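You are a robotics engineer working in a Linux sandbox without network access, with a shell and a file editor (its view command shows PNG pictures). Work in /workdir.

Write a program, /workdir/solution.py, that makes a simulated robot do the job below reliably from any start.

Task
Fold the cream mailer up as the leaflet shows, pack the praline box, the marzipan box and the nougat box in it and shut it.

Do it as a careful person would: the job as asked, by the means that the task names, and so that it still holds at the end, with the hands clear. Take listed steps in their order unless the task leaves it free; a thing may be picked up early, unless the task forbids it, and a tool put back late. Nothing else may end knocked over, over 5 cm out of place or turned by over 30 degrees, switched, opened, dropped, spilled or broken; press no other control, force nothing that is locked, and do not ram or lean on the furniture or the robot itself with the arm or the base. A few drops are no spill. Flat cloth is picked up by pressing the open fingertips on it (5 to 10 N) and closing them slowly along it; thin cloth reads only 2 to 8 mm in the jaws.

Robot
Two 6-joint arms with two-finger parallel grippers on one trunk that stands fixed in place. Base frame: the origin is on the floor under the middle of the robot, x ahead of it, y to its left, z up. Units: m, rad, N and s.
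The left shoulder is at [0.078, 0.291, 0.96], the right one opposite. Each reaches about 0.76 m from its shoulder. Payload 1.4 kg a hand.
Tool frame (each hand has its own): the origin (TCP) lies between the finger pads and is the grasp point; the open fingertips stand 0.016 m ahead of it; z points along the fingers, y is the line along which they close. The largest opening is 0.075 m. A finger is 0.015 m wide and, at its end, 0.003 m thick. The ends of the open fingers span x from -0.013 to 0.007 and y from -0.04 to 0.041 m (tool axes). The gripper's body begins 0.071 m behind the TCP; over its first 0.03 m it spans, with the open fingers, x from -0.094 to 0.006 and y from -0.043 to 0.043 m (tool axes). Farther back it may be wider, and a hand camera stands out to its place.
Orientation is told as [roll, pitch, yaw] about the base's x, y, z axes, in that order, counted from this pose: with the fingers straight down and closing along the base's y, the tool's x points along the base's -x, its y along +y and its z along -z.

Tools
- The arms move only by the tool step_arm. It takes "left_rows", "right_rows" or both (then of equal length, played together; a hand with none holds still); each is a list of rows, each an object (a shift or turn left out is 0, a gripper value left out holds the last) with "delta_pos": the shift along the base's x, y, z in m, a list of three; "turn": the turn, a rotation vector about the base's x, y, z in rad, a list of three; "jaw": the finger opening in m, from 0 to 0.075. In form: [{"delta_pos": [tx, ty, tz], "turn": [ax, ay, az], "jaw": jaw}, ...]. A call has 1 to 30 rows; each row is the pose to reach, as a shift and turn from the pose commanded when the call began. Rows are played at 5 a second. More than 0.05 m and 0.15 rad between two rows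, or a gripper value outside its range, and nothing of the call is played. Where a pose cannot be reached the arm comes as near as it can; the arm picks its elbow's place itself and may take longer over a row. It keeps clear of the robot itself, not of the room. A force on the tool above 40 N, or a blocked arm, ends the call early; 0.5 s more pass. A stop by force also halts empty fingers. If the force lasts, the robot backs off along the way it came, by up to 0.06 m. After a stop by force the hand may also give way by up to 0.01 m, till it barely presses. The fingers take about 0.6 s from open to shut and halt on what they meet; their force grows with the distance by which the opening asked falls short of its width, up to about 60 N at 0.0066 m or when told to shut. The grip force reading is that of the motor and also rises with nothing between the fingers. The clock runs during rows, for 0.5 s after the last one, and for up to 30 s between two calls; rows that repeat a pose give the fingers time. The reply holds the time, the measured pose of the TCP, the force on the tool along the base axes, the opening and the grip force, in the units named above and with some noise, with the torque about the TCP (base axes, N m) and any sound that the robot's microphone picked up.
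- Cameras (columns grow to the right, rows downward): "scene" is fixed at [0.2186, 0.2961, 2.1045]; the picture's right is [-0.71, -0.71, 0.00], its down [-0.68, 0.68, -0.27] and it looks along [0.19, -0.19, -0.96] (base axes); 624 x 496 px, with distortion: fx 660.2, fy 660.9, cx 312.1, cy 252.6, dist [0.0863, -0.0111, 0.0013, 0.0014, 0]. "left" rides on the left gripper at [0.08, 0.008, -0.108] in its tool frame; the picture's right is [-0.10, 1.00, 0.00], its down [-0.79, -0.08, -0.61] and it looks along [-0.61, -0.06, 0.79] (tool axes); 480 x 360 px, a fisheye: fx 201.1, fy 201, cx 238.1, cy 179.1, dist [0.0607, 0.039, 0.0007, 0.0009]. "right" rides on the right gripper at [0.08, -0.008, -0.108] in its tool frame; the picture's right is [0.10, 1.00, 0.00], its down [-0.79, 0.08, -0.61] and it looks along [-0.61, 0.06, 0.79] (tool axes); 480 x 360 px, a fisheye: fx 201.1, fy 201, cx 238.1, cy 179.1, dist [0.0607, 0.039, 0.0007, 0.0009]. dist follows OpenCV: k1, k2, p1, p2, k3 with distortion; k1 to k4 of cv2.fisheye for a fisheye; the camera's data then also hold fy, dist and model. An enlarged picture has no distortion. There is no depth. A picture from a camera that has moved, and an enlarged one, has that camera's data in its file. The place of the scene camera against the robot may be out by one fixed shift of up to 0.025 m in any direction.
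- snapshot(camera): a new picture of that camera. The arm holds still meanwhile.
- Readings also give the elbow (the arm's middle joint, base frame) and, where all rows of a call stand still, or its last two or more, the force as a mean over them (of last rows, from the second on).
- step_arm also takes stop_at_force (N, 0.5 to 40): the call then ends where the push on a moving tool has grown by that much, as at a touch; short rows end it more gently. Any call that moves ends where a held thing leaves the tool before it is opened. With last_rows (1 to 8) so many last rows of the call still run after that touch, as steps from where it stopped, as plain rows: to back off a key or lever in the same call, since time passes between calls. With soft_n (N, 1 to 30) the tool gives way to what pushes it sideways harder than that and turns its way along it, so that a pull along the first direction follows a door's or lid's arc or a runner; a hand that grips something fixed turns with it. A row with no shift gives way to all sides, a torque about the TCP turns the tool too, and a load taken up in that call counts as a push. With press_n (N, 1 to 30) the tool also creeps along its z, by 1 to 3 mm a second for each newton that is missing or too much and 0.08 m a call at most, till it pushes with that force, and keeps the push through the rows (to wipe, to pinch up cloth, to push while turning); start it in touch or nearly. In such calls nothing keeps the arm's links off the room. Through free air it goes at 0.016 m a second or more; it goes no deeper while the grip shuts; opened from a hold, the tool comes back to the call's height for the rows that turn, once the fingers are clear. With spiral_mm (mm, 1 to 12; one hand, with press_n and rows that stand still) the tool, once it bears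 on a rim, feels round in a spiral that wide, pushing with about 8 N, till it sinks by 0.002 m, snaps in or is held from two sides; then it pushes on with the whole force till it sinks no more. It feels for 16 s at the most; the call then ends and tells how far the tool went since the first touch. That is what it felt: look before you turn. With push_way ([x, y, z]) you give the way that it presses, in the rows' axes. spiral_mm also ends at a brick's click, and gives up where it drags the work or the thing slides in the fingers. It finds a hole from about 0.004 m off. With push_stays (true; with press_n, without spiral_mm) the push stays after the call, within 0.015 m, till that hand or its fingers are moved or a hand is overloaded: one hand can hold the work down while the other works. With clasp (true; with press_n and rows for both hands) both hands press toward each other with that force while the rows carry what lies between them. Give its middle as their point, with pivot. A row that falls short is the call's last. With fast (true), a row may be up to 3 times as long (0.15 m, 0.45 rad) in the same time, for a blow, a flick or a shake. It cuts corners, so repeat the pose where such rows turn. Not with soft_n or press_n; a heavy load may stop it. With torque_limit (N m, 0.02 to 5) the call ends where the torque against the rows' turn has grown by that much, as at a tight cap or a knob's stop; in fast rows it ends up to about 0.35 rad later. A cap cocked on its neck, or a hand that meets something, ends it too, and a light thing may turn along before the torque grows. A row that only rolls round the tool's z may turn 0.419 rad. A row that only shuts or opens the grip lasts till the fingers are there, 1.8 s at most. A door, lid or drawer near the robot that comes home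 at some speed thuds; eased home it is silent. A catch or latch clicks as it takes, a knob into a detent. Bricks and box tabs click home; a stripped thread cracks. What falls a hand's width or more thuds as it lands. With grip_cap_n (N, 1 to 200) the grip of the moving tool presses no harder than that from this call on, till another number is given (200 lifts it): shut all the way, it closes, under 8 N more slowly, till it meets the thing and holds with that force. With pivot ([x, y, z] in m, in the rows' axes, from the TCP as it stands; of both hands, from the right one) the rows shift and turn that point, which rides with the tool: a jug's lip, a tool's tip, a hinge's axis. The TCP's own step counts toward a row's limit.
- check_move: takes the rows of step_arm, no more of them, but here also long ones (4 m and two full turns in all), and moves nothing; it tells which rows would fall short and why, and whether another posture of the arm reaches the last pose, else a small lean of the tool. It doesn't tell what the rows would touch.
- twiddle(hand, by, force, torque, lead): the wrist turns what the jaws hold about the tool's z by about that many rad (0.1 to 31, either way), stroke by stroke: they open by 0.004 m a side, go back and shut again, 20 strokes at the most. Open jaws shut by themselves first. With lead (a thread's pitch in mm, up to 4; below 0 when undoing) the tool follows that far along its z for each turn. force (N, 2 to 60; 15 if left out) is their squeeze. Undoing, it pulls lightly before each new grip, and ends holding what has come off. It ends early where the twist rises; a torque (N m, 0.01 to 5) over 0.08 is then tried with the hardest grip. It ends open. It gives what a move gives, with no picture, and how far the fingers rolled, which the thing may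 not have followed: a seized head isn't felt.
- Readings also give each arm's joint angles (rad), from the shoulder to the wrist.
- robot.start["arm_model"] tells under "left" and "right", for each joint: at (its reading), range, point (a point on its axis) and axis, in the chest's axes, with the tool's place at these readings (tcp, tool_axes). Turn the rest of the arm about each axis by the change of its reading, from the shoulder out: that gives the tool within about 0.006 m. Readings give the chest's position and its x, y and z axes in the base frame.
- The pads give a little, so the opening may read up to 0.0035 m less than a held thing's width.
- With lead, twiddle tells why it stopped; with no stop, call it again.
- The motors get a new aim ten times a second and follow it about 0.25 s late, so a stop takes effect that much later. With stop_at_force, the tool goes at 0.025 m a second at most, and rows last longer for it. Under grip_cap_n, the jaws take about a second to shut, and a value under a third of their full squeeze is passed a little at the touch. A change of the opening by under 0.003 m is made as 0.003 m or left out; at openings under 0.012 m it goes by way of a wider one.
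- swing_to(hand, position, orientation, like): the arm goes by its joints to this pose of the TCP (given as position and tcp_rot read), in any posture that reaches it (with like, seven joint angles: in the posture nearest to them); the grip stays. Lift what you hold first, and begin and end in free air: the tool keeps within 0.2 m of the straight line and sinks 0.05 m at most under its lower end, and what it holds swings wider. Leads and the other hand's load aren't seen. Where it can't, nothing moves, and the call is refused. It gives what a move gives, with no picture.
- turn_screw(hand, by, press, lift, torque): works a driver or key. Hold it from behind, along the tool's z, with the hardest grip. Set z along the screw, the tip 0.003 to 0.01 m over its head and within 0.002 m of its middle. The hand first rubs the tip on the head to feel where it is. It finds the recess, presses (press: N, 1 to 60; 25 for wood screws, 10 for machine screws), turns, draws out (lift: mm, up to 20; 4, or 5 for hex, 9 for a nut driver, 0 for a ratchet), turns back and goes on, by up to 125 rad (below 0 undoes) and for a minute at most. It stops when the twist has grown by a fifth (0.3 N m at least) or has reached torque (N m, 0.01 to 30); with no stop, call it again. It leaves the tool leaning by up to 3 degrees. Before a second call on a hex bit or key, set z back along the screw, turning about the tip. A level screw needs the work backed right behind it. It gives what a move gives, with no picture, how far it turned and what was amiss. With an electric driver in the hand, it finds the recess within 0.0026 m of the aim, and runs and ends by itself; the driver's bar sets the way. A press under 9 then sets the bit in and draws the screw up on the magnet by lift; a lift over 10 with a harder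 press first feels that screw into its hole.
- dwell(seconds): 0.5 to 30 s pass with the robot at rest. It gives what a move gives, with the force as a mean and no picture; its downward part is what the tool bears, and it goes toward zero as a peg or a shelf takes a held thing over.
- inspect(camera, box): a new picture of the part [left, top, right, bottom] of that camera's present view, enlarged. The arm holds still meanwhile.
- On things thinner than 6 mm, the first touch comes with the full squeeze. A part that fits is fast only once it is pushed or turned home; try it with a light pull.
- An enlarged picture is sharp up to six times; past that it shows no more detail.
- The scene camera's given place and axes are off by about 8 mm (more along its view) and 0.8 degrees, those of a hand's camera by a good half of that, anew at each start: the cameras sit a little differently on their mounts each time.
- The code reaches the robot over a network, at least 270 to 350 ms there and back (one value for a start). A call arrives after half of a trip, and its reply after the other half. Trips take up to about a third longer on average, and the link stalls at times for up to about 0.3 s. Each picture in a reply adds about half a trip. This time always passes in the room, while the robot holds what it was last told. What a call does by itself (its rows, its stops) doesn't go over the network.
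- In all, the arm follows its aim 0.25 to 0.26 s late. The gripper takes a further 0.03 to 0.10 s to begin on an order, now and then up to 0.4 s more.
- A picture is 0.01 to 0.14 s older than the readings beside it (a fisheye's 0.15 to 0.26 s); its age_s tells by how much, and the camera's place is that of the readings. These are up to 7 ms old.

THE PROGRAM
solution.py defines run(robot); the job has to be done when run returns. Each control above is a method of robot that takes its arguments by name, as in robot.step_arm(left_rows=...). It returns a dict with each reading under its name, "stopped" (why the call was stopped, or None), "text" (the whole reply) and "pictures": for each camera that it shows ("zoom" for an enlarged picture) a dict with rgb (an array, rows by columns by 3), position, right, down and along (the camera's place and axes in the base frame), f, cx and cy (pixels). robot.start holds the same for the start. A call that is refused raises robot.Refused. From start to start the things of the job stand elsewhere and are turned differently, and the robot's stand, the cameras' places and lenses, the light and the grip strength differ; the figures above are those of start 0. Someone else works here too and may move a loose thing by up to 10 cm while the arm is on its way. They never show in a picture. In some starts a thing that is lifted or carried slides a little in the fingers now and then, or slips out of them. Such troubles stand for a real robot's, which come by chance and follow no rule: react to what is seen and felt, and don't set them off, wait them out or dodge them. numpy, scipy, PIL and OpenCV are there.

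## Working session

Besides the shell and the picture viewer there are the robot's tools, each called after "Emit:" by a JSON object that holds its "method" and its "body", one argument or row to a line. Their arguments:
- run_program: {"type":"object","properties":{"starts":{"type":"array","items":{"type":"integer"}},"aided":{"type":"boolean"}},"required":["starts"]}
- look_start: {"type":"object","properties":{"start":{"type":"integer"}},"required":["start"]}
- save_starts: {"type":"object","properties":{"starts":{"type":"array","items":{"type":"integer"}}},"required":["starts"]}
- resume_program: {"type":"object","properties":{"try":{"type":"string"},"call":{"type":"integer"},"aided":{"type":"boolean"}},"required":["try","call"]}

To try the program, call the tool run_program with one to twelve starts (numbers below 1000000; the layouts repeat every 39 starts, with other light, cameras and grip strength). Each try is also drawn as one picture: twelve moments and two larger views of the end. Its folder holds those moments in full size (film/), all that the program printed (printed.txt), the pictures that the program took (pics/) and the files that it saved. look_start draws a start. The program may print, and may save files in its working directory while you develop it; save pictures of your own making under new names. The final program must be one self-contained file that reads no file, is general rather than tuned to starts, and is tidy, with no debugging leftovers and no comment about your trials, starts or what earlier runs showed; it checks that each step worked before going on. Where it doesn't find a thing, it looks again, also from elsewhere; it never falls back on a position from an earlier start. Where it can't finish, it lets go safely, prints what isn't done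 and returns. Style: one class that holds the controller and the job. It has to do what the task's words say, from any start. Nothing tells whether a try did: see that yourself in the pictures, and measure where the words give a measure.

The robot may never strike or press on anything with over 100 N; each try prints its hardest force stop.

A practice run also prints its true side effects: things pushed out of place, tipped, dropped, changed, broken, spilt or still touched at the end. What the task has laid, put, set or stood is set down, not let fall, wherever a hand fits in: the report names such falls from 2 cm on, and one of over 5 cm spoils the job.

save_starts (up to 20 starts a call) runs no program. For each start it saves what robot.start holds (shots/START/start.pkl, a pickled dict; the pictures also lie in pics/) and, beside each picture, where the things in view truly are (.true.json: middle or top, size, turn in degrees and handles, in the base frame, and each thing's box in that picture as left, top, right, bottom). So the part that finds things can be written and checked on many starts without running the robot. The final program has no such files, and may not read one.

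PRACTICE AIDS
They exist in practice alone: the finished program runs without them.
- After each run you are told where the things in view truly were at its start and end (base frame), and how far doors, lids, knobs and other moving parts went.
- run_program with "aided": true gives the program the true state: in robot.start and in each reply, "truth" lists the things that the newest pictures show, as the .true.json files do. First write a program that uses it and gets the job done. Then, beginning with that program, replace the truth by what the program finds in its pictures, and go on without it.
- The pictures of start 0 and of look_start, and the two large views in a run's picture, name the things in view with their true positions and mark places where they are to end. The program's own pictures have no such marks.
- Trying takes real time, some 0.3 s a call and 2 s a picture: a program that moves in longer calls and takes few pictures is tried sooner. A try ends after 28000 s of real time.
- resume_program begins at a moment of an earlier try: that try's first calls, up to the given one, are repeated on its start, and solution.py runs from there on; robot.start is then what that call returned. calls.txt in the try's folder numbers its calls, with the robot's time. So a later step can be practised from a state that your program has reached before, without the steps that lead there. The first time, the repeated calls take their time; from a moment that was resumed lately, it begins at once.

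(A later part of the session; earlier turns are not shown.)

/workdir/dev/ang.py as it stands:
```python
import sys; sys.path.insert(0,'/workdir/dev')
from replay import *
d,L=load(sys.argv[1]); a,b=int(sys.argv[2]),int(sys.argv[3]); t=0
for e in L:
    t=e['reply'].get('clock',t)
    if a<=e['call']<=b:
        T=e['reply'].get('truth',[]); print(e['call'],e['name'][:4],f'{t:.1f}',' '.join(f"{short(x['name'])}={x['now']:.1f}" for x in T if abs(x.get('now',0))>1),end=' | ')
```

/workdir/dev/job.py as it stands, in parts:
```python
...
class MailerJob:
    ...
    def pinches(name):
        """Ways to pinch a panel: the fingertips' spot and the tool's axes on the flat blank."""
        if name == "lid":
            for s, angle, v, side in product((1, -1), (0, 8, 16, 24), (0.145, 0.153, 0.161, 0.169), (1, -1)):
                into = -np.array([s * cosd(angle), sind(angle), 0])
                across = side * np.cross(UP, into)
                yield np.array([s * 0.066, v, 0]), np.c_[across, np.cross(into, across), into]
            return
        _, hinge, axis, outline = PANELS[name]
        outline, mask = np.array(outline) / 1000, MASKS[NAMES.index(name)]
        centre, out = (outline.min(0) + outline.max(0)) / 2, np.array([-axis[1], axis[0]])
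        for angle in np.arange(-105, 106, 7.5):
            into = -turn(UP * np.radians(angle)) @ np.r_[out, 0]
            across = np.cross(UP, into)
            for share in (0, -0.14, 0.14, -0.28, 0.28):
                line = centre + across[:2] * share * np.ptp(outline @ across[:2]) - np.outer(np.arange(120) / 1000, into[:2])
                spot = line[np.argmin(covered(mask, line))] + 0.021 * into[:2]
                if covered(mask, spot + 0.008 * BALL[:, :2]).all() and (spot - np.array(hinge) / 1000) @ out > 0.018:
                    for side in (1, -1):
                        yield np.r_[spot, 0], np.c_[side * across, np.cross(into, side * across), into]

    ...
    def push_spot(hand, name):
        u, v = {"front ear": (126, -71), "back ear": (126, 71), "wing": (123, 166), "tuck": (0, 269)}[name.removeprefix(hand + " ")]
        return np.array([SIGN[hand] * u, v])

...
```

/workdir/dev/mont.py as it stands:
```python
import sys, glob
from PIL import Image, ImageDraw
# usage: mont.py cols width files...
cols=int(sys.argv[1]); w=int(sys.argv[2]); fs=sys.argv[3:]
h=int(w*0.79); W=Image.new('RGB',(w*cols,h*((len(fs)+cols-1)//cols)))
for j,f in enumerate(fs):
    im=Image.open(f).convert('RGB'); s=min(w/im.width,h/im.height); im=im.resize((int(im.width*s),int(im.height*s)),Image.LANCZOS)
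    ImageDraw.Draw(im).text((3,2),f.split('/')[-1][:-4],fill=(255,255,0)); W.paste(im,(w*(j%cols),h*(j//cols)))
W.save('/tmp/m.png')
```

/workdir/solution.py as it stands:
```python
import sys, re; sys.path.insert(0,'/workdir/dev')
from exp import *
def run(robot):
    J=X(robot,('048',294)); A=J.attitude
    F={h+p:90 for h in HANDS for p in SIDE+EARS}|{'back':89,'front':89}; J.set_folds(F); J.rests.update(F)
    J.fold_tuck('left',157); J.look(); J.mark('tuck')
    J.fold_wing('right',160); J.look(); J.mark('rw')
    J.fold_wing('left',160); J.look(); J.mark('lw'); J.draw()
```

```bash
cd /workdir; sed -i 's/product((1, -1), (0, 8, 16, 24), (0.145, 0.153, 0.161, 0.169), (1, -1))/product((1, -1), (0, 6, 12, 24, 36), (0.161, 0.169, 0.177), (1, -1))/; s/np.array(\[s \* 0.066, v, 0\])/np.array([s * 0.068, v, 0])/; s/"tuck": (0, 269)/"tuck": (-25, 269)/' dev/job.py; time python3 dev/dry.py 12
```

```text
[ 68. 169.   0.] [-1. -0. -0.]
tuck ['-0,-21,98/87,-49', '-0,-21,98/87,-49', '-0,-21,98/87,-49', '-0,-21,98/87,-49', '-0,-21,98/87,-49', '-0,-21,98/87,-49', '-0,-21,98/87,-49', '-0,-41,91/87,-46']
[tuck] 62s
[ -26.2 -106.     0. ] [0.8 0.6 0. ]
right wing ['91,0,41/-35,-50', '91,0,41/-35,-50', '91,0,41/-35,-50', '78,-18,60/-58,-57', '62,-37,69/-74,-58', '62,-37,69/-74,-58', '62,-37,69/-74,-58', '62,-37,69/-74,-58']
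[rw] 112s
[  26.2 -106.     0. ] [-0.8  0.6  0. ]
left wing ['-91,-16,39/41,-58', '-91,-16,39/41,-58', '-91,-16,39/41,-58', '-78,-18,60/58,-57', '-62,-37,69/74,-58', '-62,-37,69/74,-58', '-62,-37,69/74,-58', '-62,-37,69/74,-58']
[lw] 161s
dry time 161
real	0m20.857s
user	0m20.969s
sys	0m0.084s
```

Emit:
{"method": "resume_program", "body": {
  "try": "048_start12",
  "call": 294,
  "aided": true
}}

```text
start 12: the program ran to its end; ended at 991 s after 75 calls; force stops 0; side effects: none; picture: runs/050_start12/film.png
truly, at the start (base frame, m): cream mailer middle [0.421, 0.167, 0.721], turned -84.0 degrees; praline box middle [0.623, -0.085, 0.739], turned -102.0 degrees; cream mailer inside top [0.425, 0.168, 0.723], turned -84.0 degrees; marzipan box middle [0.607, -0.161, 0.738], turned -102.0 degrees; nougat box middle [0.59, -0.237, 0.738], turned -102.0 degrees; cream mailer front wall middle [0.336, 0.158, 0.721], turned to 0.0 degrees (shut 90.0, open 0.0); cream mailer right front ear middle [0.348, 0.05, 0.721], turned to -0.0 degrees (shut 90.0, open 0.0); cream mailer right outer wall middle [0.433, 0.048, 0.721], turned to -0.0 degrees (shut 90.0, open 0.0); cream mailer left front ear middle [0.326, 0.267, 0.721], turned to -0.0 degrees (shut 90.0, open 0.0); cream mailer right wall top middle [0.437, 0.013, 0.721], turned to 0.0 degrees (shut 90.0, open 0.0); cream mailer right inner wall middle [0.441, -0.021, 0.721], turned to 0.0 degrees (shut 90.0, open 0.0); cream mailer left outer wall middle [0.408, 0.287, 0.721], turned to -0.0 degrees (shut 90.0, open 0.0); cream mailer back wall middle [0.506, 0.176, 0.721], turned to -0.0 degrees (shut 90.0, open 0.0); cream mailer right back ear middle [0.516, 0.068, 0.721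], turned to 0.0 degrees (shut 90.0, open 0.0); cream mailer left wall top middle [0.405, 0.321, 0.721], turned to 0.0 degrees (shut 90.0, open 0.0); cream mailer left back ear middle [0.493, 0.284, 0.721], turned to 0.0 degrees (shut 90.0, open 0.0)
truly, at the end (base frame, m): cream mailer middle [0.39, 0.13, 0.721], turned -91.0 degrees; praline box middle [0.623, -0.085, 0.739], turned -102.0 degrees; cream mailer inside top [0.394, 0.13, 0.723], turned -91.0 degrees; marzipan box middle [0.607, -0.161, 0.738], turned -102.0 degrees; nougat box middle [0.59, -0.237, 0.738], turned -102.0 degrees; cream mailer right wall top middle [0.388, 0.044, 0.784], turned to 92.7 degrees (shut 90.0, open 0.0); cream mailer right lid wing middle [0.424, 0.052, 0.839], turned to 89.6 degrees (shut 90.0, open 0.0); cream mailer left lid wing middle [0.437, 0.225, 0.838], turned to 33.4 degrees (shut 90.0, open 0.0); cream mailer left wall top middle [0.392, 0.215, 0.785], turned to 81.6 degrees (shut 90.0, open 0.0); cream mailer right outer wall middle [0.388, 0.041, 0.753], turned to 89.6 degrees (shut 90.0, open 0.0); cream mailer left outer wall middle [0.392, 0.218, 0.753], turned to 89.6 degrees (shut 90.0, open 0.0); cream mailer right inner wall middle [0.388, 0.048, 0.753], turned to 86.6 degrees (shut 90.0, open 0.0); cream mailer left inner wall middle [0.391, 0.211, 0.755], turned to 97.7 degrees (shut 90.0, open 0.0); cream mailer tuck flap middle [0.426, 0.129, 0.896], turned to 80.8 degrees (shut 90.0, open 0.0); cream mailer lid middle [0.448, 0.129, 0.837], turned to -6.7 degrees (shut 90.0, open 0.0); cream mailer front wall middle [0.336, 0.131, 0.753], turned to 90.4 degrees (shut 90.0, open 0.0)
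truly, parts that move: cream mailer front wall turns from 90 (shut) to 0 (open) degrees: 0 at the start, 0 to 91.2 on the way, 90.4 at the end; cream mailer right front ear turns from 90 (shut) to 0 (open) degrees: -0 at the start, -0 to 89.5 on the way, 89.5 at the end; cream mailer right outer wall turns from 90 (shut) to 0 (open) degrees: -0 at the start, -0 to 89.6 on the way, 89.6 at the end; cream mailer left front ear turns from 90 (shut) to 0 (open) degrees: -0 at the start, -0 to 89.5 on the way, 89.5 at the end; cream mailer right wall top turns from 90 (shut) to 0 (open) degrees: 0 at the start, 0 to 92.8 on the way, 92.7 at the end; cream mailer right inner wall turns from 90 (shut) to 0 (open) degrees: 0 at the start, 0 to 86.6 on the way, 86.6 at the end; cream mailer left outer wall turns from 90 (shut) to 0 (open) degrees: -0 at the start, -0 to 89.6 on the way, 89.6 at the end; cream mailer back wall turns from 90 (shut) to 0 (open) degrees: -0 at the start, -0 to 91 on the way, 90.9 at the end
[ 68. 169.   0.] [-1. -0. -0.]
tuck ['-0,-21,98/87,-49', '-0,-21,98/87,-49', '-0,-21,98/87,-49', '-0,-21,98/87,-49', '-0,-21,98/87,-49', '-0,-21,98/87,-49', '-0,-21,98/87,-49', '-0,-41,91/87,-46']
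#307 peak 73 827s l=25,49,204 e=0,16,11 r=4 F=0.4,-4.4,-2.4 w=0   | 371,130,-88 FW=89 RFE=90? ROW=90 LFE=90? RWT=93 RIW=87 LOW=90? BW=91 RBE=90? LWT=82 LBE=90? LIW=98 L=-8 TF=30
#312 peak 157 836s l=24,39,127 e=-1,-4,-2 r=1 F=-0.3,2.0,3.3 w=0   | 399,131,-95 FW=89 RFE=90? ROW=90 LFE=90? RWT=93 RIW=87 LOW=90? BW=91 RBE=90? LWT=82 LBE=90? LIW=98 L=-10 TF=137
#319 look 858s 389,131,-92 FW=89 RFE=90? ROW=90 LFE=90? RWT=93 RIW=87 LOW=90 BW=91? RBE=90? LWT=82 LBE=90? LIW=98 L=-21 TF=81
[tuck call 319]
[ -26.2 -106.     0. ] [0.8 0.6 0. ]
right wing ['91,0,41/-35,-50', '91,0,41/-35,-50', '91,0,41/-35,-50', '78,-18,60/-58,-57', '62,-37,69/-74,-58', '62,-37,69/-74,-58', '62,-37,69/-74,-58', '60,-57,57/-78,-58']
#334 peak 75,-19 898s r=98,31,124 e=3,3,-1 r=1 F=-6.2,1.6,-1.9 w=0   | 387,131,-92 FW=90 RFE=90? ROW=90 LFE=90 RWT=93 RIW=87 LOW=90 BW=91? RBE=90? LWT=82 LBE=90 LIW=98 L=-18 RLW=72 TF=81?
#338 peak 160,-30 906s r=36,60,116 e=1,1,-0 r=0 F=-7.3,4.5,-5.3 w=0   | 387,131,-92 FW=90 RFE=90? ROW=90? LFE=90 RWT=93 RIW=87? LOW=90 BW=89 RBE=90? LWT=82 LBE=90 LIW=98 L=-33 RLW=159 TF=81
#344 look 923s 387,131,-92 FW=90 RFE=90? ROW=90 LFE=90? RWT=93 RIW=87 LOW=90 BW=89? RBE=90? LWT=82 LBE=90? LIW=98 L=-26 RLW=90 TF=81
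[rw call 344]
[  26.2 -106.     0. ] [-0.8  0.6  0. ]
left wing ['-91,-16,39/41,-11', '-91,-16,39/41,-11', '-91,-16,39/41,-11', '-78,-18,60/62,-9', '-62,-37,69/77,-14', '-62,-37,69/77,-14', '-62,-37,69/77,-14', '-62,-37,69/77,-14']
#358 peak 75,-24 962s l=-99,41,131 e=-3,5,5 r=1 F=2.7,-1.5,-0.5 w=0   | 391,130,-93 tilt2 FW=91 RFE=90 ROW=90 LFE=90? RWT=93 RIW=87 LOW=90 BW=91? RBE=90 LWT=82 LBE=90? LIW=98? LLW=30 RLW=90 TF=81?
#363 peak 160,-35 972s l=-48,80,122 e=-13,13,6 r=3 F=13.3,-6.4,-7.3 w=0   | 404,115,-101 FW=91 RFE=90 ROW=90 LFE=90? RWT=93 RIW=87 LOW=90? BW=91? RBE=90 LWT=82 LBE=90? LIW=98? L=4 LLW=61 RLW=90 TF=80
#369 look 990s 390,130,-91 FW=90 RFE=90? ROW=90 LFE=90? RWT=93 RIW=87 LOW=90 BW=91? RBE=90? LWT=82 LBE=90? LIW=98 L=-7 LLW=33 RLW=90 TF=81
[lw call 369]
```

```bash
cd /workdir; cat dev/replay.py | sed -n 1,40p; python3 dev/log.py 050 302 312 l | cut -c1-75; python3 dev/ang.py 050 303 312 | tr '|' '\n' | awk '{print $1,$(NF-1),$NF}' | tr '\n' ';'; cp /tmp/m.png /tmp/a.png;  python3 dev/log.py 050 353 363 l | cut -c1-100;  python3 dev/mont.py 2 800 /tmp/a.png /tmp/m.png
```

```text
import sys,json; sys.path.insert(0,'/workdir/dev')
from exp import *
from PIL import Image
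def load(run):
    """log entries; snapshots get 'pic' (dict) and 'file'"""
    d=glob.glob(f'/workdir/runs/{run}*')[0]; L=readlog(d+'/log.pkl'); files=[f for f in sorted(glob.glob(d+'/pics/*.png')) if not f.split('/')[-1].startswith('000')]
    shots=[e for e in L if e['name'] in('snapshot','inspect')]; files=files[len(files)-len(shots):]
    for e,f in zip(shots,files):
        e['file']=f; e['cam']=f[:-4].split('_')[-1]
    return d,L
def picture(e):
    p=json.load(open(e['file'][:-4]+'.json')); p['rgb']=np.array(Image.open(e['file']).convert('RGB')); return p
def job_at(d,e,cls=MailerJob):
    J=cls.__new__(cls); J.__dict__.update(e['all'] if 'all' in e else pickle.load(open(sorted(glob.glob(d+'/*.pkl')+glob.glob('/workdir/runs/*_'+d.split('_')[-1]+'/*.pkl'),key=lambda f:'log.pkl' in f)[0],'rb')))
    J.state=e['state'].copy(); J.lens=e['lens']; J.last=e['last']; J.reading=e['reading']; J.T=e['T']
    if e['cov'] is not None: J.cov=e['cov'].astype(float)
    return J
def overlay(J,v,scale=2,box=None,title='',state=None,extra=()):
    im=cv2.resize(v['rgb'],None,fx=scale,fy=scale,interpolation=cv2.INTER_CUBIC); rots,shifts=J.frames(state)
    pts=J.edge_points(rots,shifts,v['place'])[0]; met=J.crossings(rots,shifts,v['place'],pts); met[EDGE_PANEL,np.arange(len(pts))]=np.inf; vis=met.min(0)>.99
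    def dot(P,c):
        for x,y in (project(v,P)+.5)*scale-.5:
            if 0<=x<im.shape[1] and 0<=y<im.shape[0]: cv2.circle(im,(int(x*16),int(y*16)),14,c,-1,cv2.LINE_AA,4)
    dot(pts[vis],(255,0,0))
    if v.get('hand'):
        h=v['hand']; R=v['axes']@J.lens[h][1].T; p=v['place']-R@J.lens[h][0]; w=v['jaw']*500
        F=np.array([(6.5,s*(w+np.interp(z,(-40,-11,16),(18.6,6.6,1.9))),z) for s in(1,-1) for z in range(16,-41,-4)])/1000; dot(p+F@R.T,(0,255,0))
    for P,c in extra: dot(P,c)
    if box: im=im[box[1]*scale:box[3]*scale,box[0]*scale:box[2]*scale]
    im=np.ascontiguousarray(im); cv2.putText(im,title,(4,14),0,.5,(255,255,0),1,cv2.LINE_AA); return im
def sheet(ims,cols,w=None):
    if w: ims=[cv2.resize(i,(w,int(i.shape[0]*w/i.shape[1])),interpolation=cv2.INTER_AREA) for i in ims]
    H=max(i.shape[0] for i in ims); W=max(i.shape[1] for i in ims); o=np.zeros((H*-(-len(ims)//cols),W*cols,3),np.uint8)
    for k,i in enumerate(ims): o[k//cols*H:k//cols*H+i.shape[0],k%cols*W:k%cols*W+i.shape[1]]=i
    Image.fromarray(o).save('/tmp/m.png')
302  l=-14,83,255 aim=-13,85,255 F=[ 0.5  0.6 -0.6] w=0 379,130,-91 FW=89 R
303  l=23,97,253 aim=25,99,253 F=[ 0.6  0.5 -0.7] w=0 379,130,-91 FW=89 RFE
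305  l=25,105,210 aim=25,106,210 F=[ 0.6  0.5 -2.2] w=0 379,130,-91 FW=89 R
306  l=23,69,212 aim=25,61,214 F=[-0.2 -4.1  2. ] w=0 376,130,-89 FW=89 RFE
307  l=25,49,204 aim=25,32,193 F=[ 0.4 -4.7 -1.4] w=0 371,130,-88 FW=89 RFE
308  l=26,23,159 aim=25,26,156 F=[ 1.  -1.3 -6.8] w=0 372,130,-88 FW=89 RFE
309  l=22,25,117 aim=25,43,129 F=[-0.3  0.3  1.1] w=0 378,132,-90 FW=89 RFE
310  l=21,32,121 aim=25,43,129 F=[-0.2  1.1  2.5] w=0 389,133,-92 FW=89 RFE
311  l=23,35,125 aim=25,43,129 F=[0.1 2.1 2.5] w=0 394,132,-94 FW=89 RFE=90
312  l=24,39,127 aim=25,43,129 F=[0.3 2.6 2.6] w=0 399,131,-95 FW=89 RFE=90
303 LWT=81.6 LIW=97.7;304 LWT=81.6 LIW=97.7;305 LWT=81.6 LIW=97.7;306 LWT=81.6 LIW=97.7;307 LWT=81.6 LIW=97.7;308 FW=89.4 LIW=97.7;309 LWT=81.6 LIW=97.7;310 LWT=81.6 LIW=97.7;311 LWT=81.6 LIW=97.7;312 LWT=81.6 LIW=97.7;354  l=-123,98,93 aim=-123,99,97 F=[1.3 0.8 1.6] w=0 390,130,-92 FW=90 RFE=90 ROW=90 LFE=90 RWT=93 R
355  l=-122,98,95 aim=-123,99,97 F=[0.9 0.6 2. ] w=0 390,130,-92 FW=90 RFE=90 ROW=90 LFE=90 RWT=93 R
356  l=-122,99,97 aim=-123,99,97 F=[0.6 0.5 2.1] w=0 390,130,-92 FW=90 RFE=90 ROW=90 LFE=90 RWT=93 R
357  l=-121,54,116 aim=-120,53,117 F=[-0.1 -2.4  2.4] w=0 390,130,-92 tilt2 FW=91 RFE=90 ROW=90 LFE=
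358  l=-99,41,131 aim=-96,36,127 F=[ 2.8 -1.2  0.6] w=0 391,130,-93 tilt2 FW=91 RFE=90 ROW=90 LFE=90
359  l=-76,54,129 aim=-60,43,129 F=[ 8.4  1.3 -3.2] w=0 393,127,-95 FW=90 RFE=90 ROW=90 LFE=90 RWT=9
360  l=-54,85,125 aim=-35,67,116 F=[13.8  3.  -7.1] w=0 403,118,-100 FW=91 RFE=90 ROW=90 LFE=90 RWT=
361  l=-52,85,125 aim=-35,67,116 F=[16.3  0.9 -8.6] w=0 403,117,-100 FW=91 RFE=90 ROW=90 LFE=90 RWT=
362  l=-49,82,123 aim=-35,67,116 F=[15.5 -2.3 -8.4] w=0 404,115,-101 FW=91 RFE=90 ROW=90 LFE=90 RWT=
363  l=-48,80,122 aim=-35,67,116 F=[15.2 -4.  -8.5] w=0 404,115,-101 FW=91 RFE=90 ROW=90 LFE=90 RWT=awk: cmd. line:1: (FILENAME=- FNR=11) fatal: attempt to access field -1
```

View /tmp/m.png

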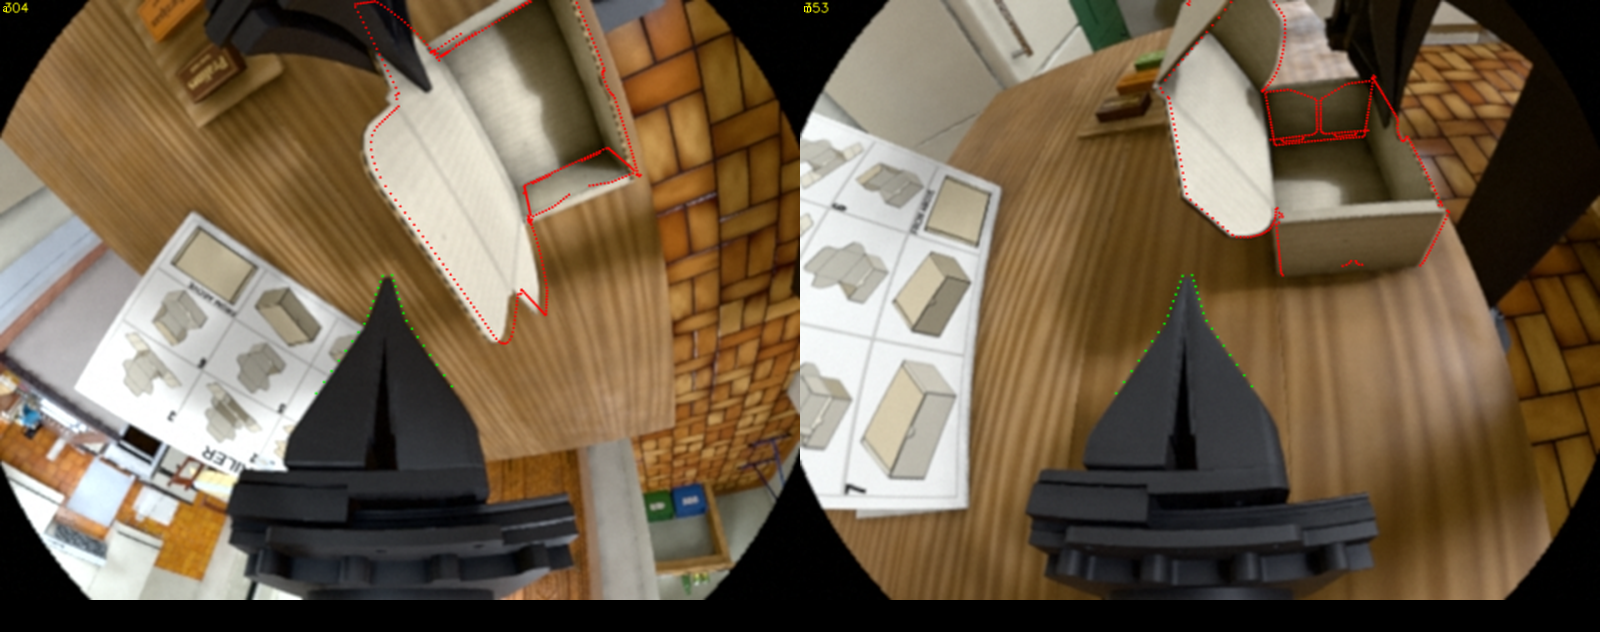

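```bash
cd /workdir; wc -l dev/*.py; cat solution.py
```

```text
     7 dev/ang.py
    58 dev/ctl.py
    90 dev/dry.py
   106 dev/exp.py
    21 dev/feas.py
  1414 dev/job.py
   685 dev/job_ctx4.py
   864 dev/job_ctx5.py
    26 dev/layouts.py
   130 dev/lib.py
    18 dev/log.py
     9 dev/mont.py
    11 dev/off.py
    18 dev/plot.py
    35 dev/replay.py
   115 dev/vis.py
  3607 total
import sys, re; sys.path.insert(0,'/workdir/dev')
from exp import *
def run(robot):
    J=X(robot,('048',294)); A=J.attitude
    F={h+p:90 for h in HANDS for p in SIDE+EARS}|{'back':89,'front':89}; J.set_folds(F); J.rests.update(F)
    J.fold_tuck('left',157); J.look(); J.mark('tuck')
    J.fold_wing('right',160); J.look(); J.mark('rw')
    J.fold_wing('left',160); J.look(); J.mark('lw'); J.draw()
```

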